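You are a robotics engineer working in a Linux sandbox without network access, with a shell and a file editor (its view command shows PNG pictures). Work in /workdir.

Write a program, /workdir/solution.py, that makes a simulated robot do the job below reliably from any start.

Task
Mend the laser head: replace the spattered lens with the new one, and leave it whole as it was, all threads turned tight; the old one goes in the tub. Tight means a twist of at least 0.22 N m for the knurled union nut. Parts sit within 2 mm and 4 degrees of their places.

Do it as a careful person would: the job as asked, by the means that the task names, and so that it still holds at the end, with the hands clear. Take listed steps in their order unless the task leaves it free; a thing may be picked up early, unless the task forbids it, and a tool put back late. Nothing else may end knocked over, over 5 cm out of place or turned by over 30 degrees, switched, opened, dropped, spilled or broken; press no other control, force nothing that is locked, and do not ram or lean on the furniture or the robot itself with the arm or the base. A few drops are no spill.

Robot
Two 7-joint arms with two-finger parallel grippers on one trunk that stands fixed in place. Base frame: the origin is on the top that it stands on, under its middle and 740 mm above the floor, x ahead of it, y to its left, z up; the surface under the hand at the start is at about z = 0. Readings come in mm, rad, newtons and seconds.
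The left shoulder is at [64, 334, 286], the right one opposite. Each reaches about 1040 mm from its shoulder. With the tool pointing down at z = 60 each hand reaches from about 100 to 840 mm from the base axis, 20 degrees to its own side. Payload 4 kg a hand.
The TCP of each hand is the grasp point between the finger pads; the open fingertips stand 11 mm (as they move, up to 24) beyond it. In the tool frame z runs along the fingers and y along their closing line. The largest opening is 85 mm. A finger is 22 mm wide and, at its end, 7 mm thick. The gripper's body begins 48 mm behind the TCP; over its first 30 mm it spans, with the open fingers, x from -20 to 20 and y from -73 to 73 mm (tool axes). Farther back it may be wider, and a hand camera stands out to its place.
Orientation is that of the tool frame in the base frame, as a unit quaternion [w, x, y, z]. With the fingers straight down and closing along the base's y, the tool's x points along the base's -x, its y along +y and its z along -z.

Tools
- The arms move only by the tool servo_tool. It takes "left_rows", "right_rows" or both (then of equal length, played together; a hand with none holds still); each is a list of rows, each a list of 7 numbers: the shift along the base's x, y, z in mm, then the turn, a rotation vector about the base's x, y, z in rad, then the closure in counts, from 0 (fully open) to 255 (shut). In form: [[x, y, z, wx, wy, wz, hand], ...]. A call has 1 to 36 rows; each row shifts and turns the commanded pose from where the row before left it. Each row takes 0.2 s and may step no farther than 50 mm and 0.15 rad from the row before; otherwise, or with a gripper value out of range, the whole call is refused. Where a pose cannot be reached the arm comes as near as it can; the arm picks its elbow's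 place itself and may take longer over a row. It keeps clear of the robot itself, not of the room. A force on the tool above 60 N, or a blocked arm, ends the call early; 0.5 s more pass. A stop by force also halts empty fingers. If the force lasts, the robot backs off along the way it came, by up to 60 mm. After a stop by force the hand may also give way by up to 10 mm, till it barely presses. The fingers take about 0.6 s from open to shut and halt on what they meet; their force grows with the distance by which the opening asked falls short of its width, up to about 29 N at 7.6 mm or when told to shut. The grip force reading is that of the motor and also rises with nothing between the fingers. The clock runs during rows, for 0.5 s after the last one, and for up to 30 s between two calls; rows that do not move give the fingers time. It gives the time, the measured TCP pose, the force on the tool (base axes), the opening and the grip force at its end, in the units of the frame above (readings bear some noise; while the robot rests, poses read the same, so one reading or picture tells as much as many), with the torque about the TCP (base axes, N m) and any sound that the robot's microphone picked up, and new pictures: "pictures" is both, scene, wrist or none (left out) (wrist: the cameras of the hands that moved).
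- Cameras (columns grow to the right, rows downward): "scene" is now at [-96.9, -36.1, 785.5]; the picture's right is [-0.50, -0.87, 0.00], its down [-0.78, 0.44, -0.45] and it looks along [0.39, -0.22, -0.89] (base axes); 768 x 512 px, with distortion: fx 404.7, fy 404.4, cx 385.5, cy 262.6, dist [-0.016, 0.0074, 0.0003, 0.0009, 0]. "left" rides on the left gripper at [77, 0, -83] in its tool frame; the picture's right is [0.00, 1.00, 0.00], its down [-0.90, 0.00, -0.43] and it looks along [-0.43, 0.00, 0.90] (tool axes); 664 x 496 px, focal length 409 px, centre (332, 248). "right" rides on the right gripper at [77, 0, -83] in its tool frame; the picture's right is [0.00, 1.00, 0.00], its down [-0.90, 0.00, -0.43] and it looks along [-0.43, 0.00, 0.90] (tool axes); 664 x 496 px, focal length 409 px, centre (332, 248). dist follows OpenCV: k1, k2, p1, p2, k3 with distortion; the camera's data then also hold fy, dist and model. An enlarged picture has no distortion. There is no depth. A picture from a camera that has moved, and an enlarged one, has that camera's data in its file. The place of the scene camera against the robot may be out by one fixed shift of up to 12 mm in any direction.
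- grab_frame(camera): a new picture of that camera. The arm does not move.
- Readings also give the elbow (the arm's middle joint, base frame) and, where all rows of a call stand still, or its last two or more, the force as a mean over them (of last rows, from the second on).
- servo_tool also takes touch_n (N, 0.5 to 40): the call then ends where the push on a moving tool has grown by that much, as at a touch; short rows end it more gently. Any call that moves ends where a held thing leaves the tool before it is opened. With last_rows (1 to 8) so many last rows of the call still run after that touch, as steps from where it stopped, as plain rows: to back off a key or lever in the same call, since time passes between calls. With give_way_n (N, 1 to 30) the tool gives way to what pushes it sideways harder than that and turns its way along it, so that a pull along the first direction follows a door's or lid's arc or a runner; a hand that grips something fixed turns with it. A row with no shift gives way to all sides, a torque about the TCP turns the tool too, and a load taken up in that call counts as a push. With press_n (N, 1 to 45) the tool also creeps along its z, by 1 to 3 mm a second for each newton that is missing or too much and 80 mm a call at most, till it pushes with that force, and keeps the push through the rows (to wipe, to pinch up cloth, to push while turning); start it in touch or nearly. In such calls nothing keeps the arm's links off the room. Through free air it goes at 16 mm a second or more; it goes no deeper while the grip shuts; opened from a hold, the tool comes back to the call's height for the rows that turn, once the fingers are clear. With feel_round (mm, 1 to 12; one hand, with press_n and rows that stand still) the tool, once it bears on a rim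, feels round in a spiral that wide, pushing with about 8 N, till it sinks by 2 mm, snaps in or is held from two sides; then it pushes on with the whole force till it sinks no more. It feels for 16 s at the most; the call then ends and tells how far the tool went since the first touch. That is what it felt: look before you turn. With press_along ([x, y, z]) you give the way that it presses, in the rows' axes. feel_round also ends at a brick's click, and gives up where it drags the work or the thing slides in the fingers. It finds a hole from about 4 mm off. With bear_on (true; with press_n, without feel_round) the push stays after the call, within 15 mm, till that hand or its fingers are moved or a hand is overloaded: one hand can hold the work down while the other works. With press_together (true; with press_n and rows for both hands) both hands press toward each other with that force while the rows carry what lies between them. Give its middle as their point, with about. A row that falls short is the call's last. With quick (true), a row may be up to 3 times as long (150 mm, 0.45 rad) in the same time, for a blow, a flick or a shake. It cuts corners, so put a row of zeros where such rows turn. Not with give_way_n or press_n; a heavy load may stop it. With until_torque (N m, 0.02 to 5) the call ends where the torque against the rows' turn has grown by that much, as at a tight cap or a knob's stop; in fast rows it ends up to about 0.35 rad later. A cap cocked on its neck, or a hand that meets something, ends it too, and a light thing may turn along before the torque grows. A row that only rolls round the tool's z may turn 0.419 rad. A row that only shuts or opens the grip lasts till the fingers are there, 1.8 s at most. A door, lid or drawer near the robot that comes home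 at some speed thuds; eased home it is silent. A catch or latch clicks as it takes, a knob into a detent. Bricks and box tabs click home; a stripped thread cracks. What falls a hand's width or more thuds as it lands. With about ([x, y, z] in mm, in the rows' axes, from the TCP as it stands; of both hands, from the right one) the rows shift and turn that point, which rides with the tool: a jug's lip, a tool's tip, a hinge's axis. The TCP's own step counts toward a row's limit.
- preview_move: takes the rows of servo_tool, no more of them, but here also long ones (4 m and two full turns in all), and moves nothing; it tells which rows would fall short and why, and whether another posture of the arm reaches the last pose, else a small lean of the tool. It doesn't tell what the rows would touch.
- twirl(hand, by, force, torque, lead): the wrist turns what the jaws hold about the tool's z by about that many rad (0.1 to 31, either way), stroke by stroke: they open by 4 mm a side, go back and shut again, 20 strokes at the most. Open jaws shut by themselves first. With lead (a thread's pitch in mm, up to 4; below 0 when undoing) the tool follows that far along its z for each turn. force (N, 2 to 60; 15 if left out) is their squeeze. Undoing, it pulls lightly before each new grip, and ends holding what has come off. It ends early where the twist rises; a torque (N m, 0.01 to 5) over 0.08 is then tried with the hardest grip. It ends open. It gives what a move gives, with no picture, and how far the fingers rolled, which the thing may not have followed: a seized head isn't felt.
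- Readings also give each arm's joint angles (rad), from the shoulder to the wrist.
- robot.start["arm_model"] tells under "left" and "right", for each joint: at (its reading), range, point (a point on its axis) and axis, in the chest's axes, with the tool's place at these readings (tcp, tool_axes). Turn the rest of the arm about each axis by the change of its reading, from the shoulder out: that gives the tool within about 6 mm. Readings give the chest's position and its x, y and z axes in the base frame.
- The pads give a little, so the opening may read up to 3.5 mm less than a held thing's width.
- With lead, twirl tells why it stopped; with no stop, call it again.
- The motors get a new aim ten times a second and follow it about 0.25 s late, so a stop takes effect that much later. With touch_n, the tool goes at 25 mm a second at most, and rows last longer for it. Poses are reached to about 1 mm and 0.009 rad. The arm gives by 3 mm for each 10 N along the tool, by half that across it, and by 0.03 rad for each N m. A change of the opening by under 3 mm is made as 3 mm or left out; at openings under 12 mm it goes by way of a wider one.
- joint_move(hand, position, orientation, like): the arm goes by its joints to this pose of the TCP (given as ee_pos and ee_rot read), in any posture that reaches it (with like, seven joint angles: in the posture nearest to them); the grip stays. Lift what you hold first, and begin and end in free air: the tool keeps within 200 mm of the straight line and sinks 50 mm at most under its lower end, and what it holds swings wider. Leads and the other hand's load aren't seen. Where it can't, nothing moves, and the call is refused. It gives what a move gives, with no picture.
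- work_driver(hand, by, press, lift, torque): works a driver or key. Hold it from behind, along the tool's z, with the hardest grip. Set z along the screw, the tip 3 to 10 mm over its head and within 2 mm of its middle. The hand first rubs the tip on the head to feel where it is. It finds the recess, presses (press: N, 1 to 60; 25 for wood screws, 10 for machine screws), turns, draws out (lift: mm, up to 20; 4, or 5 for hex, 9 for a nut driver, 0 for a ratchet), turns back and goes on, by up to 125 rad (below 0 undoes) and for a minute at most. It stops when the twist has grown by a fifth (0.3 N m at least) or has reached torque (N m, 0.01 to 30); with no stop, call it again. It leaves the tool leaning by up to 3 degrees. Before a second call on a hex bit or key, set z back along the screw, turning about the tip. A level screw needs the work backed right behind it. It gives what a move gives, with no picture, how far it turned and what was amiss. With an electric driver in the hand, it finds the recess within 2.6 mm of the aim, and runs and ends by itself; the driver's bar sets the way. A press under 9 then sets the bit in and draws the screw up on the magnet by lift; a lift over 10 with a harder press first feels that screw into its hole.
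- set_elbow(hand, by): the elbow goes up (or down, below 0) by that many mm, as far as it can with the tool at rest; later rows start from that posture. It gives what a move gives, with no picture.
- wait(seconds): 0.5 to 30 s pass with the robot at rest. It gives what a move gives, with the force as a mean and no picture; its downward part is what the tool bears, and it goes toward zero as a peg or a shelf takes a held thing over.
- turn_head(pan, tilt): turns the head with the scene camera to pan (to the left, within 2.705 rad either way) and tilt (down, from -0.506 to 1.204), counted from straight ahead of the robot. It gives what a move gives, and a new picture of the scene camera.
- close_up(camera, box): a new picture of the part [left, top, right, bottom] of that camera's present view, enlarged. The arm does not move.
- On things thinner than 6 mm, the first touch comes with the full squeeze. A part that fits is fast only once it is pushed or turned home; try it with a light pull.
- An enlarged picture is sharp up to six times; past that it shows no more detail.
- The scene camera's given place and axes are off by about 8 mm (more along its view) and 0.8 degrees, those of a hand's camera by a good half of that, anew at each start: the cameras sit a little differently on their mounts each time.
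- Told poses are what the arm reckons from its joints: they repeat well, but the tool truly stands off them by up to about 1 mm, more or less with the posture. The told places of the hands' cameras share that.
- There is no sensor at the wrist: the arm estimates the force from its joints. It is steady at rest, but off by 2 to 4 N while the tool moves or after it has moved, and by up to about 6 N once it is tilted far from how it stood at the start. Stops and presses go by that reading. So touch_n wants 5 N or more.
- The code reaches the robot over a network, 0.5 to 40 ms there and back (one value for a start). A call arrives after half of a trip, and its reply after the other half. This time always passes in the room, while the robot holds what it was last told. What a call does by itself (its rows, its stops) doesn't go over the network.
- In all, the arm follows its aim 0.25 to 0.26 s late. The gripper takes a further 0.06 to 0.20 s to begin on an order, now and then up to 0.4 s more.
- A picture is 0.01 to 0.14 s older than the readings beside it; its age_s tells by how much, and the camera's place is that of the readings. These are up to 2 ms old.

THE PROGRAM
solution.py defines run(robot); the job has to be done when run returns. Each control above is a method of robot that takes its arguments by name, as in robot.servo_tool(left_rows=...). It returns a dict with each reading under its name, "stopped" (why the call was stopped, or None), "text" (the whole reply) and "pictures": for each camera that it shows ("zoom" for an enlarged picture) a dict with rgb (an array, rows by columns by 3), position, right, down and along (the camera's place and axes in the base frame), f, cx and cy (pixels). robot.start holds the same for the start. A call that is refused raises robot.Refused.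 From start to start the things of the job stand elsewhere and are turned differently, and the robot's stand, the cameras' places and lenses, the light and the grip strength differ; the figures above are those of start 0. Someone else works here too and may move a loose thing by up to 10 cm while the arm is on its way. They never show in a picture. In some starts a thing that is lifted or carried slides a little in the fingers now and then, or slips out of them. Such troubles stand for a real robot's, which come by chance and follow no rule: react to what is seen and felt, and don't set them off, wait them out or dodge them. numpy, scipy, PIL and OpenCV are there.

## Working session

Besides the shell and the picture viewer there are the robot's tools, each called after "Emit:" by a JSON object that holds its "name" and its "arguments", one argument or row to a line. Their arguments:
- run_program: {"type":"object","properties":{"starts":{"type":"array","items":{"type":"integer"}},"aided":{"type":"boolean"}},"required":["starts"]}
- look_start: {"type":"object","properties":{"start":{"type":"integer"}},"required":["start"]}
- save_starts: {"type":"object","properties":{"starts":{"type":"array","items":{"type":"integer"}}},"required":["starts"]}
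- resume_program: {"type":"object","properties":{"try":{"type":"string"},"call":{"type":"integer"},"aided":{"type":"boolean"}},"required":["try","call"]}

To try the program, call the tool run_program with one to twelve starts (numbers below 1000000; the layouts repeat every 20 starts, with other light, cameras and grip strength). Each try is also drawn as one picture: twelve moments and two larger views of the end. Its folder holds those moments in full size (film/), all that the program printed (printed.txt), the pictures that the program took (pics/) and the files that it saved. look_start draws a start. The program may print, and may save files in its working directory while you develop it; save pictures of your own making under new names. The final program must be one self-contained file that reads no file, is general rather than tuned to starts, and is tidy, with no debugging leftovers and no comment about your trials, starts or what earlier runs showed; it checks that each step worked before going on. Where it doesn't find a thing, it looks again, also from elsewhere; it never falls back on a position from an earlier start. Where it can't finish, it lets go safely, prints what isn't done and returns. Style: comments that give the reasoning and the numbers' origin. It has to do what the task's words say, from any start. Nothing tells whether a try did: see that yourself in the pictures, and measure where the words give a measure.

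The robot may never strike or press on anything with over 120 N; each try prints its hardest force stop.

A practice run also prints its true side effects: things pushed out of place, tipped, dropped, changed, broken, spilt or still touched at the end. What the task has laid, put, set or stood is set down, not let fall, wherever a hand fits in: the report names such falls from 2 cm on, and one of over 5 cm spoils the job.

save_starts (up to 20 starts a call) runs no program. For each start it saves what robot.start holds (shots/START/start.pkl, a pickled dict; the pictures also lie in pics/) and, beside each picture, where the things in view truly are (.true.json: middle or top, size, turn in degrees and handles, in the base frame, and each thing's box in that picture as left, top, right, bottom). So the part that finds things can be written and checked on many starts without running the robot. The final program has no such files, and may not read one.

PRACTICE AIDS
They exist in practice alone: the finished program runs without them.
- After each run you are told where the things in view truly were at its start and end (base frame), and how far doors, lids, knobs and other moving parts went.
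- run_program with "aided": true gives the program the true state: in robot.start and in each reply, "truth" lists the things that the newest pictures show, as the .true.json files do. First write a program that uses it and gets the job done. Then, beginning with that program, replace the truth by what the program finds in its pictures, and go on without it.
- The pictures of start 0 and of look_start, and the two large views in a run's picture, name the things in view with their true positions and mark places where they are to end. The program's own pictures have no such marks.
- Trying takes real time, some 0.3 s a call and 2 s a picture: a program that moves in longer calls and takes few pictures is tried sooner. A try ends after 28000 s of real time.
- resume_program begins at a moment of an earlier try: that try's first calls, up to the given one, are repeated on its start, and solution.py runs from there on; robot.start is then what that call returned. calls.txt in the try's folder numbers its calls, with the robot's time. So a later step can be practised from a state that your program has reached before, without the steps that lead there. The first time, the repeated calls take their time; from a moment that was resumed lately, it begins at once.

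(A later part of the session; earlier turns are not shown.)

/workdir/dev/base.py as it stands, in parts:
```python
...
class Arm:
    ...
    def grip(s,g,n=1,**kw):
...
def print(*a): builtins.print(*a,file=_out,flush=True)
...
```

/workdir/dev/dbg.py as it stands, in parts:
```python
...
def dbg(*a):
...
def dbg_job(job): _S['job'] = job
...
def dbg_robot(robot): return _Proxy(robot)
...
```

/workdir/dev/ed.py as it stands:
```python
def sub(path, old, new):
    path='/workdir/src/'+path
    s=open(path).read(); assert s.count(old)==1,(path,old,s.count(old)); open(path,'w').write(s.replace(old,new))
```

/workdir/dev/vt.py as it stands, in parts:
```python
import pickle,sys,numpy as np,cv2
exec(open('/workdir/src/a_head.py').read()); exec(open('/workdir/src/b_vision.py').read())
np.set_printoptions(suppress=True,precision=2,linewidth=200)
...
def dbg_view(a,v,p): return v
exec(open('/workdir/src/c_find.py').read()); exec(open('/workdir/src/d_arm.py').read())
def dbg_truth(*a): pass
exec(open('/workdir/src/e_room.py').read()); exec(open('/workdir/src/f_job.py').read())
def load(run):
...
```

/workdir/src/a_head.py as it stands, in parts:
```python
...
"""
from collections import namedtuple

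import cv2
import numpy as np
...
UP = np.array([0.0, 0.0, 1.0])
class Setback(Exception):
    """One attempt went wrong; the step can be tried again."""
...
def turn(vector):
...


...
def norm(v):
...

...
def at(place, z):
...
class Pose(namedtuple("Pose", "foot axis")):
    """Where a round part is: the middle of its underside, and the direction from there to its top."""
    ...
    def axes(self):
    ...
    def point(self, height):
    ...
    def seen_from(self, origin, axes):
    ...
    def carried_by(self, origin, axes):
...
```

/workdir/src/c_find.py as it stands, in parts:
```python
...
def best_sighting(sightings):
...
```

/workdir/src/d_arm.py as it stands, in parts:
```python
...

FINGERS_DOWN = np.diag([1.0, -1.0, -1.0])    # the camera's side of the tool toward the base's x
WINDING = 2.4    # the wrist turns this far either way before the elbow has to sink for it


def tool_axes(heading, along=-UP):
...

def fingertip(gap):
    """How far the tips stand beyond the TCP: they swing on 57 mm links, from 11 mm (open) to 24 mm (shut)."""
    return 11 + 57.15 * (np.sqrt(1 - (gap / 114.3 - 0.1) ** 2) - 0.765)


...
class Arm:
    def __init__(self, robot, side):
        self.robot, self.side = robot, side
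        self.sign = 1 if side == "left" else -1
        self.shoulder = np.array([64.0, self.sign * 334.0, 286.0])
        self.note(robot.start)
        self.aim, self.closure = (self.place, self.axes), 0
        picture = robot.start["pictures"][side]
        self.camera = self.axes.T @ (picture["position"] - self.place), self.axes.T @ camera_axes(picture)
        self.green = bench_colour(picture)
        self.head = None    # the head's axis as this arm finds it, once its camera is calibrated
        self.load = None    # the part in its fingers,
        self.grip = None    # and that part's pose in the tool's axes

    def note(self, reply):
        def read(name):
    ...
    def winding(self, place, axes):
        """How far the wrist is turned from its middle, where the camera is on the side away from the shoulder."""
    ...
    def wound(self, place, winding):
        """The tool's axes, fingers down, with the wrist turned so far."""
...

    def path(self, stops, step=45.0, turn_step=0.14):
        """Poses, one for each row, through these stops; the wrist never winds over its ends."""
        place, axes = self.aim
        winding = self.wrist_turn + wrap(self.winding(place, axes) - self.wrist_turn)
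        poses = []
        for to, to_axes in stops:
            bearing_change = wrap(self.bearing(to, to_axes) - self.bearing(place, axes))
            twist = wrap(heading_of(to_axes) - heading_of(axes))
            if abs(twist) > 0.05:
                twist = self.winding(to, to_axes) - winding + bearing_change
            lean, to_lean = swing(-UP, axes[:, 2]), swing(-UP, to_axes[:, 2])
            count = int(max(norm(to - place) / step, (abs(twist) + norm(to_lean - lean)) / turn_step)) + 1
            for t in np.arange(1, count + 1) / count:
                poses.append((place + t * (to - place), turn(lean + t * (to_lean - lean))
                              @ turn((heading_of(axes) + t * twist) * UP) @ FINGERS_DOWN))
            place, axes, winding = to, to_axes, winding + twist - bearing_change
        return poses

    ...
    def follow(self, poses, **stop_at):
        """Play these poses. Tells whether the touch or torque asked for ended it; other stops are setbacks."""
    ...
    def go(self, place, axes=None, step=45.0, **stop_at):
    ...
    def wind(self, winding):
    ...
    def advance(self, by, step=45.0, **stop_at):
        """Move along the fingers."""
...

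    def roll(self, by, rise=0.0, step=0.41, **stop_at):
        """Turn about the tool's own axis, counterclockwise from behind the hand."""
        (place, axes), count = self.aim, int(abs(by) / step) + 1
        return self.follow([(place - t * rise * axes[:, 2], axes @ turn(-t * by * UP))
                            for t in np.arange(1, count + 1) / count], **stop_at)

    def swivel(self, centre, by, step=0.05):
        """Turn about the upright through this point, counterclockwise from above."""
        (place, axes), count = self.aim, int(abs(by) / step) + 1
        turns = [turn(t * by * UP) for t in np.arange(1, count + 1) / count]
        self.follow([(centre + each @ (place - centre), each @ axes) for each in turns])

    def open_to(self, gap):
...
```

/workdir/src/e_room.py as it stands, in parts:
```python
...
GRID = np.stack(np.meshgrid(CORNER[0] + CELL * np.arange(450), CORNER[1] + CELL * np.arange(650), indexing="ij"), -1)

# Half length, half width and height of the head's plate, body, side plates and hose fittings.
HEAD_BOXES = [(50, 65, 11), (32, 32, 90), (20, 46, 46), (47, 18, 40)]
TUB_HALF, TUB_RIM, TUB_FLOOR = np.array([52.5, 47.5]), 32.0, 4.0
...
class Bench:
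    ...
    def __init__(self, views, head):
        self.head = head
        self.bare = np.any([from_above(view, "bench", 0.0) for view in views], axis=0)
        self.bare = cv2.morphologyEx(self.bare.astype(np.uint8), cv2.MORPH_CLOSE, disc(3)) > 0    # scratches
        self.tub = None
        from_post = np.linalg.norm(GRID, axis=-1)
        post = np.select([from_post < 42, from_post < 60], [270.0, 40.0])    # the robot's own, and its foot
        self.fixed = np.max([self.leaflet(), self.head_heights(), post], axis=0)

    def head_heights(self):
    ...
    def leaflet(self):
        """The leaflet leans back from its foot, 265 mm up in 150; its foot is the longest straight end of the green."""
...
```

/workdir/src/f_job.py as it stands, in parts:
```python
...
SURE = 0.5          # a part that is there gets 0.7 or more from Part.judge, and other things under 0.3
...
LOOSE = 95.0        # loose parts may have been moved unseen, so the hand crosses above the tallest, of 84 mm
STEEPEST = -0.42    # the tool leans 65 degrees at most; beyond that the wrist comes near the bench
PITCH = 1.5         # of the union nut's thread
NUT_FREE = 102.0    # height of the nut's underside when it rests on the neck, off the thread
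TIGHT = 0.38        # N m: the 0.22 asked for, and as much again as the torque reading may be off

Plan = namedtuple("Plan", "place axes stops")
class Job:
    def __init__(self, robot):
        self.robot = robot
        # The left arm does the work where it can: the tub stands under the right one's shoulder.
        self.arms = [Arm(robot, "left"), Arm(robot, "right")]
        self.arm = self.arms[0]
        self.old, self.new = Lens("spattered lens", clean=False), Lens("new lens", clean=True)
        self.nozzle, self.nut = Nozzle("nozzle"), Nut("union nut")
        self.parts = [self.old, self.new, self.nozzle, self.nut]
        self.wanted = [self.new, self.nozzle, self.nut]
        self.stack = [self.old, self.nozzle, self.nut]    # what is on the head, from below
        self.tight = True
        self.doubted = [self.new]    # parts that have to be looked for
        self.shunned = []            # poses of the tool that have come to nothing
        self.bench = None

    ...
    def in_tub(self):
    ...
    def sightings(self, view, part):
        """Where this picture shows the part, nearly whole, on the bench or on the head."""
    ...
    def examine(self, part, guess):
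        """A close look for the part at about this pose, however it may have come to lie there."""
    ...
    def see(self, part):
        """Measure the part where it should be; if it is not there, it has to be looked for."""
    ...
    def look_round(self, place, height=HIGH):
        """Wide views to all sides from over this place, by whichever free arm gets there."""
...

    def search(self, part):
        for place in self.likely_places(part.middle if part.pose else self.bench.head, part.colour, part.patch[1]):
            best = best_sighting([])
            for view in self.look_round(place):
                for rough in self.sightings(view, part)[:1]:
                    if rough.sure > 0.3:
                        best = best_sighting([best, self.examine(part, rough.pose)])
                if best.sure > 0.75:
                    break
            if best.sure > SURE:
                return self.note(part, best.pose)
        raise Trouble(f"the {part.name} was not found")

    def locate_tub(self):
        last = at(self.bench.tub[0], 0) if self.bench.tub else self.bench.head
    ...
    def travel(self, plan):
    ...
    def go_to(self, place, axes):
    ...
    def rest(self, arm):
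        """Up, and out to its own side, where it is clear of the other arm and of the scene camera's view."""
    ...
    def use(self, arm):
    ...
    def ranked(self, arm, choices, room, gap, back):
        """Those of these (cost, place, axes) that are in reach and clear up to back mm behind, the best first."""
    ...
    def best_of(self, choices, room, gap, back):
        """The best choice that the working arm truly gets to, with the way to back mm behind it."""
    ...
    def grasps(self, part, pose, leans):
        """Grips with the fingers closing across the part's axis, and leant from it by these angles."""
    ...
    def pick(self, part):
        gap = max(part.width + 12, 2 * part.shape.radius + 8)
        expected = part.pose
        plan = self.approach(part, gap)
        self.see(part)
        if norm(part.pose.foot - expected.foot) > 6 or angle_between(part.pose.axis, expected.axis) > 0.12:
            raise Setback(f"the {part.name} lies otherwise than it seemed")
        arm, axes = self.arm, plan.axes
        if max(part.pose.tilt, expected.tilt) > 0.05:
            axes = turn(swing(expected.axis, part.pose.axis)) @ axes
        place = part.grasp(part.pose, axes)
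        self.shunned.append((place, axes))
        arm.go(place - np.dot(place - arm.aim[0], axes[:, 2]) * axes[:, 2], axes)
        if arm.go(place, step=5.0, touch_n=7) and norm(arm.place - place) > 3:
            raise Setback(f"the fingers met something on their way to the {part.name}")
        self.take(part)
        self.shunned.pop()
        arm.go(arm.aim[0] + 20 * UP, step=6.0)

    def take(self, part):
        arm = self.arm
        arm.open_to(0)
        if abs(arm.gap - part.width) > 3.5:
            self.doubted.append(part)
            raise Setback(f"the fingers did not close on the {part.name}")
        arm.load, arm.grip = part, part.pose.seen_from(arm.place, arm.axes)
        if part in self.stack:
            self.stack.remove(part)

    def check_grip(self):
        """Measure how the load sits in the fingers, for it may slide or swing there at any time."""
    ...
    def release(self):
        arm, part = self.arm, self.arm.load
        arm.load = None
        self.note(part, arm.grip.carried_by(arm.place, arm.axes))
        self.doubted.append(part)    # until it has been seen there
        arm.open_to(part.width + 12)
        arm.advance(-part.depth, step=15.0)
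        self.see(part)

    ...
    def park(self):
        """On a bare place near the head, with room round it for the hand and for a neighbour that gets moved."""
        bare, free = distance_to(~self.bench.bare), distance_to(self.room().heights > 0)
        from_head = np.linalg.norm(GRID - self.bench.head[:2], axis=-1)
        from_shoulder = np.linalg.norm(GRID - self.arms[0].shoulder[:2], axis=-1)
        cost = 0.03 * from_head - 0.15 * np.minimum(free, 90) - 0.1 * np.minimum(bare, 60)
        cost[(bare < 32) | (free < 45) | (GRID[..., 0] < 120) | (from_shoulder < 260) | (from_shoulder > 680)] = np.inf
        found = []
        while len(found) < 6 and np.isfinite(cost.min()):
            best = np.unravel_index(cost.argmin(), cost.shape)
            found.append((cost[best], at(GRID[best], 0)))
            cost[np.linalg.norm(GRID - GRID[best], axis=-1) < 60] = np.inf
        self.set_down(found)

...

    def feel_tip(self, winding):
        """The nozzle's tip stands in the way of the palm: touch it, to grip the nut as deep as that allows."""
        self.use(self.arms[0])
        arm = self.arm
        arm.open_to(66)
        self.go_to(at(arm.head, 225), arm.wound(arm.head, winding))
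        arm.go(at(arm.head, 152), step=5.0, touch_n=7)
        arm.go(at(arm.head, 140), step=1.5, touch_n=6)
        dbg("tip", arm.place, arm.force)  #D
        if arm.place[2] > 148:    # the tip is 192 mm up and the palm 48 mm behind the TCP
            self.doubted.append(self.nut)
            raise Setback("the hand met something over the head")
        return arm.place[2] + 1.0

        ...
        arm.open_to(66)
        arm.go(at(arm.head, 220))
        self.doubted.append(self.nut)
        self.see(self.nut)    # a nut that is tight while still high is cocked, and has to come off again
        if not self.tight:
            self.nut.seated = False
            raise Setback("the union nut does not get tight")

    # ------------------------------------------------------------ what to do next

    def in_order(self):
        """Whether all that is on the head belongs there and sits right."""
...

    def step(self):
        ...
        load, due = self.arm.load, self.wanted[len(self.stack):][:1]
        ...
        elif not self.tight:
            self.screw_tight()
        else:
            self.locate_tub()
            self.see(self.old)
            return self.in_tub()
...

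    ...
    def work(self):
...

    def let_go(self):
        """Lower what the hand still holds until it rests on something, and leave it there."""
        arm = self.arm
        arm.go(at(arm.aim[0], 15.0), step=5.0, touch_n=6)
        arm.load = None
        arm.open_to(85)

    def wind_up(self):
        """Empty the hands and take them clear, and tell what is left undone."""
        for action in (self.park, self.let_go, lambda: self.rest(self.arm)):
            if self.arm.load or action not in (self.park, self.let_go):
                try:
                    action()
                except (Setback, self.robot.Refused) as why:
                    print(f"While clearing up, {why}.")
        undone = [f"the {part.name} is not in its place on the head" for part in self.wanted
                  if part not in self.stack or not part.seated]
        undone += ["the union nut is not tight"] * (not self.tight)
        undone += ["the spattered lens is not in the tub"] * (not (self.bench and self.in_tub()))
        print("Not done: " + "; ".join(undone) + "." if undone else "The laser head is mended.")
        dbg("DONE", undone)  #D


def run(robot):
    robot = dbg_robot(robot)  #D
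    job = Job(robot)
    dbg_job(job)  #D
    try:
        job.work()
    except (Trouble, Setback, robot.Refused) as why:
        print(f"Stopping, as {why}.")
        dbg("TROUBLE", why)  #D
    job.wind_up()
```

View /workdir/start0/pics/000_scene.png

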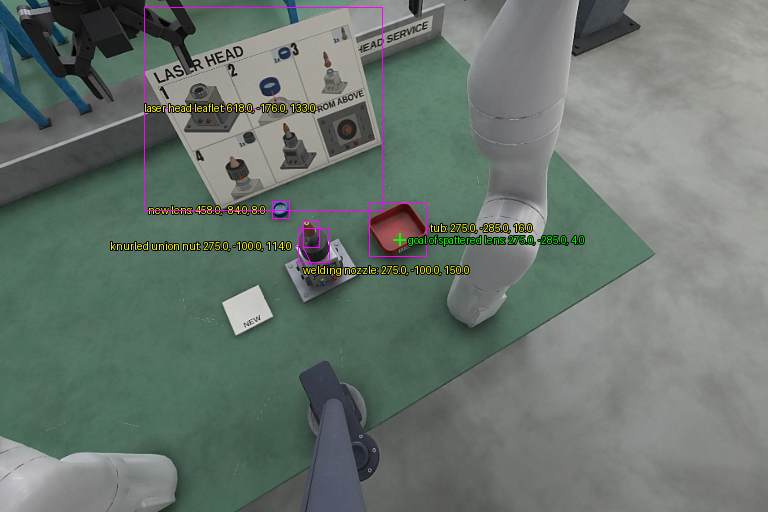

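```bash
cd /workdir && cp -r src /tmp/src_v2 && python3 - <<'EOF'
exec(open('/workdir/dev/ed.py').read())
# --- arm
sub('d_arm.py', '''    def roll(self, by, rise=0.0, step=0.41, **stop_at):
        """Turn about the tool's own axis, counterclockwise from behind the hand."""
        (place, axes), count = self.aim, int(abs(by) / step) + 1
''', '''    def roll(self, by, rise=0.0, **stop_at):
        """Turn about the tool's own axis, counterclockwise from behind the hand.

        The rows are no longer than other turns: in faster ones the elbow swings out to help the wrist.
        """
        (place, axes), count = self.aim, int(abs(by) / TURN_STEP) + 1
''')
sub('d_arm.py', '''    def swivel(self, centre, by, step=0.05):
        """Turn about the upright through this point, counterclockwise from above."""
        (place, axes), count = self.aim, int(abs(by) / step) + 1
        turns = [turn(t * by * UP) for t in np.arange(1, count + 1) / count]
        self.follow([(centre + each @ (place - centre), each @ axes) for each in turns])
''', '''    def swivel(self, by):
        """Turn about the head's axis, counterclockwise from above. Gives the twist that then pushes the hand back."""
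        count = int(abs(by) / 0.05) + 1
        self.follow([swivelled(*self.aim, self.head, t * by) for t in np.arange(1, count + 1) / count])
        return -np.sign(by) * (self.torque + np.cross(self.place - self.head, self.force) / 1000)[2]
''')
sub('d_arm.py', "def path(self, stops, step=45.0, turn_step=0.14):", "def path(self, stops, step=45.0, turn_step=TURN_STEP):")
sub('d_arm.py', '''WINDING = 2.4    # the wrist turns this far either way before the elbow has to sink for it
''', '''WINDING = 2.4       # the wrist turns this far either way before the elbow has to sink for it
TURN_STEP = 0.14    # a row may turn by 0.15
''')
sub('d_arm.py', '''def fingertip(gap):''', '''def swivelled(place, axes, centre, by):
    """The tool's pose turned about the upright through this point."""
    return centre + turn(by * UP) @ (place - centre), turn(by * UP) @ axes


def fingertip(gap):''')
sub('d_arm.py', "self.shoulder = np.array([64.0, self.sign * 334.0, 286.0])", "self.shoulder = SHOULDER * [1, self.sign, 1]")
sub('d_arm.py', '''FINGERS_DOWN = np.diag''', '''SHOULDER = np.array([64.0, 334.0, 286.0])    # the left one
FINGERS_DOWN = np.diag''')
# --- room
sub('e_room.py', '''        from_post = np.linalg.norm(GRID, axis=-1)
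        post = np.select([from_post < 42, from_post < 60], [270.0, 40.0])    # the robot's own, and its foot
        self.fixed = np.max([self.leaflet(), self.head_heights(), post], axis=0)
''', '''        # The robot's mast, its foot, and the arms' bases under their shoulders stand on the bench too.
        robot = np.select([FROM_MAST < 42, FROM_MAST < 60, FROM_ARM < 70], [270.0, 40.0, 270.0])
        self.fixed = np.max([self.leaflet(), self.head_heights(), robot], axis=0)
''')
sub('e_room.py', '''
# Half length, half width and height''', '''FROM_MAST, FROM_ARM = np.linalg.norm(GRID, axis=-1), np.hypot(GRID[..., 0] - SHOULDER[0], abs(GRID[..., 1]) - SHOULDER[1])

# Half length, half width and height''')
# --- job
sub('f_job.py', '''TIGHT = 0.38        # N m: the 0.22 asked for, and as much again as the torque reading may be off
''', '''ROUND_NUT = 66.0    # the opening in which the fingers pass round the nut, 6 mm clear of it
TIGHT = 0.45        # N m: the 0.22 asked for, and half again as much as the torque reading may be off, 0.15
''')
sub('f_job.py', '''        self.tight = True
        self.doubted''', '''        self.tight = True
        self.laid = False            # whether the old lens was last set down, and did not fall
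        self.doubted''')
sub('f_job.py', '''        cost[(bare < 32) | (free < 45) | (GRID[..., 0] < 120) | (from_shoulder < 260) | (from_shoulder > 680)] = np.inf
''', '''        cost[(bare < 32) | (free < 45) | (FROM_MAST < 150) | (FROM_ARM < 250) | (from_shoulder > 680)] = np.inf
''')
sub('f_job.py', '''        arm.load, arm.grip = part, part.pose.seen_from(arm.place, arm.axes)
''', '''        arm.load, arm.grip = part, part.pose.seen_from(arm.place, arm.axes)
        self.laid &= part is not self.old
''')
sub('f_job.py', '''        arm.load = None
        self.note(part, arm.grip.carried_by(arm.place, arm.axes))
''', '''        arm.load = None
        self.laid |= part is self.old
        self.note(part, arm.grip.carried_by(arm.place, arm.axes))
''')
s=open('/workdir/src/f_job.py').read()
a=s.index("    def feel_tip(self, winding):"); b=s.index("    # ------------------------------------------------------------ what to do next")
s=s[:a]+'''    def close_on_nut(self):
        self.arm.open_to(self.nut.width - 10)    # the full squeeze comes at 7.6 mm short
        dbg("close", self.arm.place, self.arm.gap, self.arm.force, self.arm.torque)  #D
        if abs(self.arm.gap - self.nut.width) > 4.5:
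            self.doubted.append(self.nut)
            raise Setback("the fingers did not close on the union nut")

    def reach_round_nut(self, by):
        """Get the open fingers deep round the nut, with room to swivel them so far about it.

        A hard twist needs the whole of the pads on the nut, so the hand leans to pass beside the nozzle's tip.
        """
        self.use(self.arms[0])
        arm, nut, room = self.arm, self.nut, self.room(self.nut)
        arm.open_to(ROUND_NUT)
        choices = [(cost, *grip) for cost, *grip in self.grasps(nut, Pose(at(arm.head, nut.pose.foot[2]), UP), [0.5])
                   if self.ranked(arm, [(cost, *swivelled(*grip, arm.head, by))], room, ROUND_NUT, nut.depth)]
        best = self.best_of(choices, room, ROUND_NUT, nut.depth)
        if not best:
            raise Setback("the hand does not get round the union nut")
        self.travel(best)
        self.reach_in(nut, best.place, best.axes)

    def leave_nut(self):
        self.arm.open_to(ROUND_NUT)
        self.arm.advance(-self.nut.depth, step=15.0)

    def loosen(self):
        """The twist rises over the last 0.3 rad of the thread, so this frees it with plenty to spare."""
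        self.reach_round_nut(0.8)
        self.close_on_nut()
        self.tight = self.nut.seated = False
        twist = self.arm.swivel(0.8)
        dbg("loosened", twist)  #D
        self.leave_nut()

    def tighten(self):
        """Turn on in small steps, reading the twist at rest after each. Tells whether the nut got tight."""
        self.reach_round_nut(-0.9)
        arm, twists = self.arm, []
        slack = arm.swivel(-0.04)    # what the joints' own friction reads as
        self.close_on_nut()
        for _ in range(43):
            twists.append(arm.swivel(-0.02) - slack)
            # A weak grip slides before that; then a twist that stays half as much again as asked for will do.
            self.tight = np.median(twists[-3:]) > TIGHT or (len(twists) > 15 and np.median(twists[-15:]) > 0.33)
            if self.tight and len(twists) >= 3:
                break
        dbg("twists", slack, np.array(twists), arm.gap, arm.force)  #D
        self.leave_nut()

    def feel_tip(self, winding):
        """Only a square grip gives long strokes. Touch the nozzle's tip with the palm, to grip as deep as it allows."""
        self.use(self.arms[0])
        arm = self.arm
        arm.open_to(ROUND_NUT)
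        self.go_to(at(arm.head, 225), arm.wound(arm.head, winding))
        arm.go(at(arm.head, 152), step=5.0, touch_n=7)
        arm.go(at(arm.head, 140), step=1.5, touch_n=6)
        dbg("tip", arm.place, arm.force)  #D
        if arm.place[2] > 148:    # the tip is 192 mm up and the palm 48 mm behind the TCP
            self.doubted.append(self.nut)
            raise Setback("the hand met something over the head")
        return arm.place[2] + 1.0

    def regrip(self, winding, height):
        """Let go of the nut, wind the wrist, and take it again."""
        arm = self.arm
        arm.open_to(ROUND_NUT)
        arm.go(at(arm.head, height + 1))
        arm.wind(winding)
        arm.go(at(arm.head, height))
        self.close_on_nut()

    def nut_is_free(self):
        """Pull 4 mm: on its thread the nut holds the hand back with some 10 N, and off it, it comes along."""
        arm = self.arm
        start = arm.place[2]
        arm.advance(-4.0, step=2.0)
        dbg("pull", arm.place[2] - start, arm.force, arm.gap)  #D
        free = arm.place[2] - start > 2.8 and arm.force[2] > -4
        arm.advance(4.0, step=2.0)
        return free

    def unscrew(self):
        first_pull = STROKES if self.tight else 0
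        self.loosen()
        arm, lowest = self.arm, self.feel_tip(-WINDING)
        for count in range(2 * STROKES):
            self.regrip(-WINDING, lowest)
            if count >= first_pull and self.nut_is_free():
                self.nut.pose = Pose(at(arm.head, NUT_FREE), UP)
                self.take(self.nut)
                arm.go(arm.aim[0] + 25 * UP, step=5.0)
                self.check_grip()
                arm.go(arm.aim[0] + 85 * UP, step=10.0)
                return
            arm.roll(2 * WINDING, rise=STROKE_RISE)
        raise Setback("the union nut does not come off")

    def screw_tight(self):
        for _ in range(3):
            lowest, arm = self.feel_tip(WINDING), self.arm
            for _ in range(STROKES):
                self.regrip(WINDING, lowest + STROKE_RISE)
                stopped = arm.roll(-2 * WINDING, rise=-STROKE_RISE, until_torque=0.3)
                dbg("stroke", stopped, arm.winding(*arm.aim), arm.torque, arm.force)  #D
                if stopped:
                    break
            arm.open_to(ROUND_NUT)
            arm.go(at(arm.head, 220))
            self.see(self.nut)
            self.tighten()
            if self.tight:
                return self.see(self.nut)    # one that is tight while still high is cocked, and has to come off again
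        self.nut.seated = False
        raise Setback("the union nut does not get tight")

'''+s[b:]
open('/workdir/src/f_job.py','w').write(s)
sub('f_job.py', '''PITCH = 1.5         # of the union nut's thread
''', '''STROKES = 6         # of the wrist from end to end, for the nut's four turns
STROKE_RISE = 1.5 * WINDING / np.pi    # at the thread's pitch of 1.5 mm
''')
sub('f_job.py', '''        arm.go(place - np.dot(place - arm.aim[0], axes[:, 2]) * axes[:, 2], axes)
        if arm.go(place, step=5.0, touch_n=7) and norm(arm.place - place) > 3:
            raise Setback(f"the fingers met something on their way to the {part.name}")
        self.take(part)
        self.shunned.pop()
        arm.go(arm.aim[0] + 20 * UP, step=6.0)
''', '''        self.reach_in(part, place, axes)
        self.take(part)
        self.shunned.pop()
        arm.go(arm.aim[0] + 20 * UP, step=6.0)

    def reach_in(self, part, place, axes):
        """Line up with a grip and go in along the fingers, gently."""
        arm = self.arm
        arm.go(place - np.dot(place - arm.aim[0], axes[:, 2]) * axes[:, 2], axes)
        if arm.go(place, step=5.0, touch_n=7) and norm(arm.place - place) > 3:
            raise Setback(f"the fingers met something on their way to the {part.name}")
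''')
sub('f_job.py', '''            self.screw_tight()
        else:''', '''            self.screw_tight()
        elif not self.laid:
            self.pick(self.old)    # it fell into the tub, and is to be set down there
        else:''')
sub('f_job.py', '''            best = best_sighting([])
            for view in self.look_round(place):
                for rough in self.sightings(view, part)[:1]:
                    if rough.sure > 0.3:
                        best = best_sighting([best, self.examine(part, rough.pose)])
                if best.sure > 0.75:
                    break
            if best.sure > SURE:
                return self.note(part, best.pose)
''', '''            for view in self.look_round(place):
                best = best_sighting(self.sightings(view, part))
                if best.sure > 0.3:
                    best = self.examine(part, best.pose)
                if best.sure > 0.4:
                    self.note(part, best.pose)
                    best = self.inspect(part, best)
                    if best.sure > SURE:
                        return self.note(part, best.pose)
                    self.doubted.append(part)
''')
sub('f_job.py', '''    def search(self, part):
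''', '''    def inspect(self, part, rough):
        """How a part lies shows only from near by: look from there, from side to side until it is plain."""
        found, middle = [], part.middle
        for _ in self.look_round(middle, max(middle[2] + part.depth + 20, LOOSE + 35)):
            found.append(self.examine(part, best_sighting(found + [rough]).pose))
            if found[-1].sure > 0.75:
                break
        return best_sighting(found or [rough])

    def search(self, part):
''')
s=open('/workdir/src/f_job.py').read()
a=s.index("    def let_go(self):")
s=s[:a]+'''    def let_go(self):
        """Park what the hand still holds; failing that, lower it until it rests on something, and leave it there."""
        arm = self.arm
        with suppress(Setback, self.robot.Refused):
            self.park()
        if arm.load:
            with suppress(Setback, self.robot.Refused):
                arm.go(at(arm.aim[0], 15.0), step=5.0, touch_n=6)
            arm.load = None
            arm.open_to(85)

    def wind_up(self):
        """Empty the hands and take them clear, and tell what is left undone."""
        try:
            if self.arm.load:
                self.let_go()
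            self.rest(self.arm)
        except (Setback, self.robot.Refused) as why:
            print(f"While clearing up, {why}.")
        undone = [f"the {part.name} is not in its place on the head" for part in self.wanted
                  if part not in self.stack or not part.seated]
        undone += ["the union nut is not tight"] * (not self.tight)
        undone += ["the spattered lens is not set down in the tub"] * (not (self.laid and self.in_tub()))
        print("Not done: " + "; ".join(undone) + "." if undone else "The laser head is mended.")
        dbg("DONE", undone)  #D


def run(robot):
    robot = dbg_robot(robot)  #D
    job = Job(robot)
    dbg_job(job)  #D
    try:
        job.work()
    except Exception as why:    # whatever it is, the hands must not be left holding or touching anything
        print(f"Stopping, as {why}.")
        dbg("TROUBLE", why, traceback.format_exc())  #D
    job.wind_up()
'''
open('/workdir/src/f_job.py','w').write(s)
sub('a_head.py','from collections import namedtuple\n','from collections import namedtuple\nfrom contextlib import suppress\n')
sub('f_job.py','''        """Turn on in small steps, reading the twist at rest after each. Tells whether the nut got tight."""''','''        """Turn on in small steps, reading the twist at rest after each, until the nut is tight or the swivel ends."""''')
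sub('f_job.py','''        for _ in range(43):
            twists.append(arm.swivel(-0.02) - slack)
            # A weak grip slides before that; then a twist that stays half as much again as asked for will do.
            self.tight = np.median(twists[-3:]) > TIGHT or (len(twists) > 15 and np.median(twists[-15:]) > 0.33)
            if self.tight and len(twists) >= 3:
                break
''','''        while len(twists) < 43 and not self.tight:
            twists.append(arm.swivel(-0.02) - slack)
            # A weak grip slides before the mark; then a twist that lasts, half again over what is asked, will do.
            self.tight = any(len(twists) >= n and np.median(twists[-n:]) > mark for n, mark in ((3, TIGHT), (15, 0.33)))
''')
EOF
dev/build.sh; ls runs | tail -5
```

```text
015_start7
016_start25
016_start5
017_start0
017_start5
```

Emit:
{"name": "run_program", "arguments": {
  "starts": [0,1,2,3,4,5,6,7,8,9],
  "aided": true
}}

```text
start 0: the program ran to its end; ended at 705 s after 426 calls; force stops 0; side effects: none; picture: runs/018_start0/film.png
truly, at the start (base frame, mm): new lens middle [458.0, -84.0, 8.0], turned 133.0 degrees; welding nozzle middle [275.0, -100.0, 150.0], turned -90.0 degrees; knurled union nut middle [275.0, -100.0, 114.0], turned -90.0 degrees; used tub top [275.0, -285.0, 4.0], turned -90.0 degrees; tub middle [275.0, -285.0, 16.0], turned -90.0 degrees; laser head leaflet middle [618.0, -176.0, 133.0], turned -92.0 degrees
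truly, at the end (base frame, mm): welding nozzle middle [275.0, -100.0, 150.0], turned 176.0 degrees; knurled union nut middle [275.0, -100.0, 114.0], turned 0.0 degrees; spattered lens middle [276.0, -285.0, 12.0], turned -65.0 degrees; used tub top [275.0, -285.0, 4.0], turned -90.0 degrees
Looking for it, as the union nut slipped out of the fingers.
Once more, as the union nut is not where it should be.
Looking for it, as the union nut slipped out of the fingers.
The laser head is mended.

start 1: the program ran to its end; ended at 550 s after 319 calls; force stops 0; side effects: none; picture: runs/018_start1/film.png
truly, at the start (base frame, mm): new lens middle [216.0, 90.0, 13.0], turned -174.0 degrees; welding nozzle middle [275.0, 50.0, 150.0], turned -90.0 degrees; knurled union nut middle [275.0, 50.0, 114.0], turned -90.0 degrees; used tub top [275.0, -135.0, 4.0], turned -90.0 degrees; laser head leaflet middle [574.0, 91.0, 133.0], turned -76.0 degrees; tub middle [275.0, -135.0, 16.0], turned -90.0 degrees
truly, at the end (base frame, mm): welding nozzle middle [275.0, 49.0, 150.0], turned -178.0 degrees; knurled union nut middle [275.0, 50.0, 114.0], turned 36.0 degrees; spattered lens middle [276.0, -135.0, 12.0], turned -71.0 degrees; used tub top [275.0, -135.0, 4.0], turned -90.0 degrees
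Once more, as the new lens lies otherwise than it seemed.
The laser head is mended.

start 2: the program ran to its end; ended at 672 s after 409 calls; force stops 0; side effects: none; picture: runs/018_start2/film.png
truly, at the start (base frame, mm): new lens middle [196.0, 92.0, 8.0], turned 169.0 degrees; welding nozzle middle [275.0, 50.0, 150.0], turned -90.0 degrees; knurled union nut middle [275.0, 50.0, 114.0], turned -90.0 degrees; used tub top [275.0, -135.0, 4.0], turned -90.0 degrees; tub middle [275.0, -135.0, 16.0], turned -90.0 degrees; laser head leaflet middle [608.0, 76.0, 133.0], turned -109.0 degrees
truly, at the end (base frame, mm): welding nozzle middle [275.0, 51.0, 150.0], turned 0.0 degrees; knurled union nut middle [275.0, 50.0, 114.0], turned 81.0 degrees; spattered lens middle [276.0, -135.0, 12.0], turned -73.0 degrees; used tub top [275.0, -135.0, 4.0], turned -90.0 degrees
Looking for it, as the union nut slipped out of the fingers.
Once more, as the fingers did not close on the union nut.
The laser head is mended.

start 3: the program ran to its end; ended at 718 s after 438 calls; force stops 0; side effects: none; picture: runs/018_start3/film.png
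truly, at the start (base frame, mm): new lens middle [198.0, 261.0, 14.0], turned -21.0 degrees; welding nozzle middle [275.0, 100.0, 150.0], turned -90.0 degrees; knurled union nut middle [275.0, 100.0, 114.0], turned -90.0 degrees; used tub top [275.0, -85.0, 4.0], turned -90.0 degrees; laser head leaflet middle [486.0, 160.0, 133.0], turned -86.0 degrees; optics pad middle [232.0, 258.0, 3.0], turned -55.0 degrees; tub middle [275.0, -85.0, 16.0], turned -90.0 degrees
truly, at the end (base frame, mm): welding nozzle middle [275.0, 100.0, 150.0], turned -13.0 degrees; knurled union nut middle [275.0, 100.0, 114.0], turned 75.0 degrees; spattered lens middle [277.0, -85.0, 12.0], turned -77.0 degrees; used tub top [275.0, -85.0, 4.0], turned -90.0 degrees
Looking for it, as the nozzle slipped out of the fingers.
Looking for it, as the new lens slipped out of the fingers.
Looking for it, as the new lens slipped out of the fingers.
The laser head is mended.

start 4: the program ran to its end; ended at 131 s after 90 calls; force stops 0; side effects: none; picture: runs/018_start4/film.png
truly, at the start (base frame, mm): new lens middle [157.0, 242.0, 11.0], turned -123.0 degrees; welding nozzle middle [275.0, 50.0, 150.0], turned -90.0 degrees; knurled union nut middle [275.0, 50.0, 114.0], turned -90.0 degrees; used tub top [275.0, -135.0, 4.0], turned -90.0 degrees; tub middle [275.0, -135.0, 16.0], turned -90.0 degrees; laser head leaflet middle [557.0, 70.0, 133.0], turned -106.0 degrees; optics pad middle [202.0, 202.0, 3.0], turned -68.0 degrees
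truly, at the end (base frame, mm): new lens middle [157.0, 242.0, 11.0], turned -123.0 degrees; welding nozzle middle [275.0, 50.0, 150.0], turned -90.0 degrees; knurled union nut middle [275.0, 50.0, 114.0], turned -90.0 degrees; used tub top [275.0, -135.0, 4.0], turned -90.0 degrees
Once more, as the hand does not get round the union nut.
Once more, as the hand does not get round the union nut.
Once more, as the hand does not get round the union nut.
Once more, as the hand does not get round the union nut.
Once more, as the hand does not get round the union nut.
Once more, as the hand does not get round the union nut.
Once more, as the hand does not get round the union nut.
Once more, as the hand does not get round the union nut.
Once more, as the hand does not get round the union nut.
Once more, as the hand does not get round the union nut.
Once more, as the hand does not get round the union nut.
Once more, as the hand does not get round the union nut.
Once more, as the hand does not get round the union nut.
Once more, as the hand does not get round the union nut.
Once more, as the hand does not get round the union nut.
Once more, as the hand does not get round the union nut.
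Once more, as the hand does not get round the union nut.
Once more, as the hand does not get round the union nut.
Once more, as the hand does not get round the union nut.
Once more, as the hand does not get round the union nut.
Once more, as the hand does not get round the union nut.
Once more, as the hand does not get round the union nut.
Once more, as the hand does not get round the union nut.
Once more, as the hand does not get round the union nut.
Once more, as the hand does not get round the union nut.
Once more, as the hand does not get round the union nut.
Once more, as the hand does not get round the union nut.
Once more, as the hand does not get round the union nut.
Once more, as the hand does not get round the union nut.
Once more, as the hand does not get round the union nut.
Once more, as the hand does not get round the union nut.
Stopping, as too much went wrong.
Not done: the new lens is not in its place on the head; the spattered lens is not set down in the tub.

start 5: the program ran to its end; ended at 598 s after 368 calls; force stops 0; side effects: none; picture: runs/018_start5/film.png
truly, at the start (base frame, mm): new lens middle [373.0, 184.0, 8.0], turned 127.0 degrees; welding nozzle middle [275.0, 50.0, 150.0], turned -90.0 degrees; knurled union nut middle [275.0, 50.0, 114.0], turned -90.0 degrees; used tub top [275.0, -135.0, 4.0], turned -90.0 degrees; tub middle [275.0, -135.0, 16.0], turned -90.0 degrees; laser head leaflet middle [619.0, 43.0, 133.0], turned -79.0 degrees; optics pad middle [270.0, 220.0, 3.0], turned -90.0 degrees
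truly, at the end (base frame, mm): welding nozzle middle [275.0, 51.0, 150.0], turned -76.0 degrees; knurled union nut middle [275.0, 50.0, 114.0], turned 69.0 degrees; spattered lens middle [276.0, -135.0, 12.0], turned -59.0 degrees; used tub top [275.0, -135.0, 4.0], turned -90.0 degrees
The laser head is mended.

start 6: the program ran to its end; ended at 136 s after 90 calls; force stops 0; side effects: none; picture: runs/018_start6/film.png
truly, at the start (base frame, mm): new lens middle [132.0, 145.0, 8.0], turned -140.0 degrees; welding nozzle middle [225.0, 50.0, 150.0], turned -90.0 degrees; knurled union nut middle [225.0, 50.0, 114.0], turned -90.0 degrees; used tub top [225.0, -135.0, 4.0], turned -90.0 degrees; laser head leaflet middle [442.0, 131.0, 133.0], turned -105.0 degrees; optics pad middle [220.0, 220.0, 3.0], turned -90.0 degrees
truly, at the end (base frame, mm): new lens middle [132.0, 145.0, 8.0], turned -140.0 degrees; welding nozzle middle [225.0, 50.0, 150.0], turned -90.0 degrees; knurled union nut middle [225.0, 50.0, 114.0], turned -90.0 degrees; used tub top [225.0, -135.0, 4.0], turned -90.0 degrees
Once more, as the hand does not get round the union nut.
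Once more, as the hand does not get round the union nut.
Once more, as the hand does not get round the union nut.
Once more, as the hand does not get round the union nut.
Once more, as the hand does not get round the union nut.
Once more, as the hand does not get round the union nut.
Once more, as the hand does not get round the union nut.
Once more, as the hand does not get round the union nut.
Once more, as the hand does not get round the union nut.
Once more, as the hand does not get round the union nut.
Once more, as the hand does not get round the union nut.
Once more, as the hand does not get round the union nut.
Once more, as the hand does not get round the union nut.
Once more, as the hand does not get round the union nut.
Once more, as the hand does not get round the union nut.
Once more, as the hand does not get round the union nut.
Once more, as the hand does not get round the union nut.
Once more, as the hand does not get round the union nut.
Once more, as the hand does not get round the union nut.
Once more, as the hand does not get round the union nut.
Once more, as the hand does not get round the union nut.
Once more, as the hand does not get round the union nut.
Once more, as the hand does not get round the union nut.
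Once more, as the hand does not get round the union nut.
Once more, as the hand does not get round the union nut.
Once more, as the hand does not get round the union nut.
Once more, as the hand does not get round the union nut.
Once more, as the hand does not get round the union nut.
Once more, as the hand does not get round the union nut.
Once more, as the hand does not get round the union nut.
Once more, as the hand does not get round the union nut.
Stopping, as too much went wrong.
Not done: the new lens is not in its place on the head; the spattered lens is not set down in the tub.

start 7: the program ran to its end; ended at 134 s after 90 calls; force stops 0; side effects: none; picture: runs/018_start7/film.png
truly, at the start (base frame, mm): new lens middle [88.0, 59.0, 8.0], turned 79.0 degrees; welding nozzle middle [225.0, 100.0, 150.0], turned -90.0 degrees; knurled union nut middle [225.0, 100.0, 114.0], turned -90.0 degrees; used tub top [225.0, -85.0, 4.0], turned -90.0 degrees; laser head leaflet middle [428.0, 220.0, 133.0], turned -95.0 degrees; tub middle [225.0, -85.0, 16.0], turned -90.0 degrees
truly, at the end (base frame, mm): new lens middle [88.0, 59.0, 8.0], turned 79.0 degrees; welding nozzle middle [225.0, 100.0, 150.0], turned -90.0 degrees; knurled union nut middle [225.0, 100.0, 114.0], turned -90.0 degrees; used tub top [225.0, -85.0, 4.0], turned -90.0 degrees
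Once more, as the hand does not get round the union nut.
Once more, as the hand does not get round the union nut.
Once more, as the hand does not get round the union nut.
Once more, as the hand does not get round the union nut.
Once more, as the hand does not get round the union nut.
Once more, as the hand does not get round the union nut.
Once more, as the hand does not get round the union nut.
Once more, as the hand does not get round the union nut.
Once more, as the hand does not get round the union nut.
Once more, as the hand does not get round the union nut.
Once more, as the hand does not get round the union nut.
Once more, as the hand does not get round the union nut.
Once more, as the hand does not get round the union nut.
Once more, as the hand does not get round the union nut.
Once more, as the hand does not get round the union nut.
Once more, as the hand does not get round the union nut.
Once more, as the hand does not get round the union nut.
Once more, as the hand does not get round the union nut.
Once more, as the hand does not get round the union nut.
Once more, as the hand does not get round the union nut.
Once more, as the hand does not get round the union nut.
Once more, as the hand does not get round the union nut.
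Once more, as the hand does not get round the union nut.
Once more, as the hand does not get round the union nut.
Once more, as the hand does not get round the union nut.
Once more, as the hand does not get round the union nut.
Once more, as the hand does not get round the union nut.
Once more, as the hand does not get round the union nut.
Once more, as the hand does not get round the union nut.
Once more, as the hand does not get round the union nut.
Once more, as the hand does not get round the union nut.
Stopping, as too much went wrong.
Not done: the new lens is not in its place on the head; the spattered lens is not set down in the tub.

start 8: the program ran to its end; ended at 134 s after 90 calls; force stops 0; side effects: none; picture: runs/018_start8/film.png
truly, at the start (base frame, mm): new lens middle [84.0, 176.0, 8.0], turned 100.0 degrees; welding nozzle middle [175.0, 0.0, 150.0], turned -90.0 degrees; knurled union nut middle [175.0, 0.0, 114.0], turned -90.0 degrees; used tub top [175.0, -185.0, 4.0], turned -90.0 degrees; laser head leaflet middle [421.0, 114.0, 133.0], turned -79.0 degrees
truly, at the end (base frame, mm): new lens middle [84.0, 176.0, 8.0], turned 100.0 degrees; welding nozzle middle [175.0, 0.0, 150.0], turned -90.0 degrees; knurled union nut middle [175.0, 0.0, 114.0], turned -90.0 degrees; used tub top [175.0, -185.0, 4.0], turned -90.0 degrees
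Once more, as the hand does not get round the union nut.
Once more, as the hand does not get round the union nut.
Once more, as the hand does not get round the union nut.
Once more, as the hand does not get round the union nut.
Once more, as the hand does not get round the union nut.
Once more, as the hand does not get round the union nut.
Once more, as the hand does not get round the union nut.
Once more, as the hand does not get round the union nut.
Once more, as the hand does not get round the union nut.
Once more, as the hand does not get round the union nut.
Once more, as the hand does not get round the union nut.
Once more, as the hand does not get round the union nut.
Once more, as the hand does not get round the union nut.
Once more, as the hand does not get round the union nut.
Once more, as the hand does not get round the union nut.
Once more, as the hand does not get round the union nut.
Once more, as the hand does not get round the union nut.
Once more, as the hand does not get round the union nut.
Once more, as the hand does not get round the union nut.
Once more, as the hand does not get round the union nut.
Once more, as the hand does not get round the union nut.
Once more, as the hand does not get round the union nut.
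Once more, as the hand does not get round the union nut.
Once more, as the hand does not get round the union nut.
Once more, as the hand does not get round the union nut.
Once more, as the hand does not get round the union nut.
Once more, as the hand does not get round the union nut.
Once more, as the hand does not get round the union nut.
Once more, as the hand does not get round the union nut.
Once more, as the hand does not get round the union nut.
Once more, as the hand does not get round the union nut.
Stopping, as too much went wrong.
Not done: the new lens is not in its place on the head; the spattered lens is not set down in the tub.

start 9: the program ran to its end; ended at 135 s after 90 calls; force stops 0; side effects: none; picture: runs/018_start9/film.png
truly, at the start (base frame, mm): new lens middle [285.0, -34.0, 8.0], turned 55.0 degrees; welding nozzle middle [275.0, 50.0, 150.0], turned -90.0 degrees; knurled union nut middle [275.0, 50.0, 114.0], turned -90.0 degrees; used tub top [275.0, -135.0, 4.0], turned -90.0 degrees; laser head leaflet middle [478.0, 21.0, 133.0], turned -92.0 degrees; tub middle [275.0, -135.0, 16.0], turned -90.0 degrees; optics pad middle [270.0, 220.0, 3.0], turned -90.0 degrees
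truly, at the end (base frame, mm): new lens middle [285.0, -34.0, 8.0], turned 55.0 degrees; welding nozzle middle [275.0, 50.0, 150.0], turned -90.0 degrees; knurled union nut middle [275.0, 50.0, 114.0], turned -90.0 degrees; used tub top [275.0, -135.0, 4.0], turned -90.0 degrees
Once more, as the hand does not get round the union nut.
Once more, as the hand does not get round the union nut.
Once more, as the hand does not get round the union nut.
Once more, as the hand does not get round the union nut.
Once more, as the hand does not get round the union nut.
Once more, as the hand does not get round the union nut.
Once more, as the hand does not get round the union nut.
Once more, as the hand does not get round the union nut.
Once more, as the hand does not get round the union nut.
Once more, as the hand does not get round the union nut.
Once more, as the hand does not get round the union nut.
Once more, as the hand does not get round the union nut.
Once more, as the hand does not get round the union nut.
Once more, as the hand does not get round the union nut.
Once more, as the hand does not get round the union nut.
Once more, as the hand does not get round the union nut.
Once more, as the hand does not get round the union nut.
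Once more, as the hand does not get round the union nut.
Once more, as the hand does not get round the union nut.
Once more, as the hand does not get round the union nut.
Once more, as the hand does not get round the union nut.
Once more, as the hand does not get round the union nut.
Once more, as the hand does not get round the union nut.
Once more, as the hand does not get round the union nut.
Once more, as the hand does not get round the union nut.
Once more, as the hand does not get round the union nut.
Once more, as the hand does not get round the union nut.
Once more, as the hand does not get round the union nut.
Once more, as the hand does not get round the union nut.
Once more, as the hand does not get round the union nut.
Once more, as the hand does not get round the union nut.
Stopping, as too much went wrong.
Not done: the new lens is not in its place on the head; the spattered lens is not set down in the tub.
```

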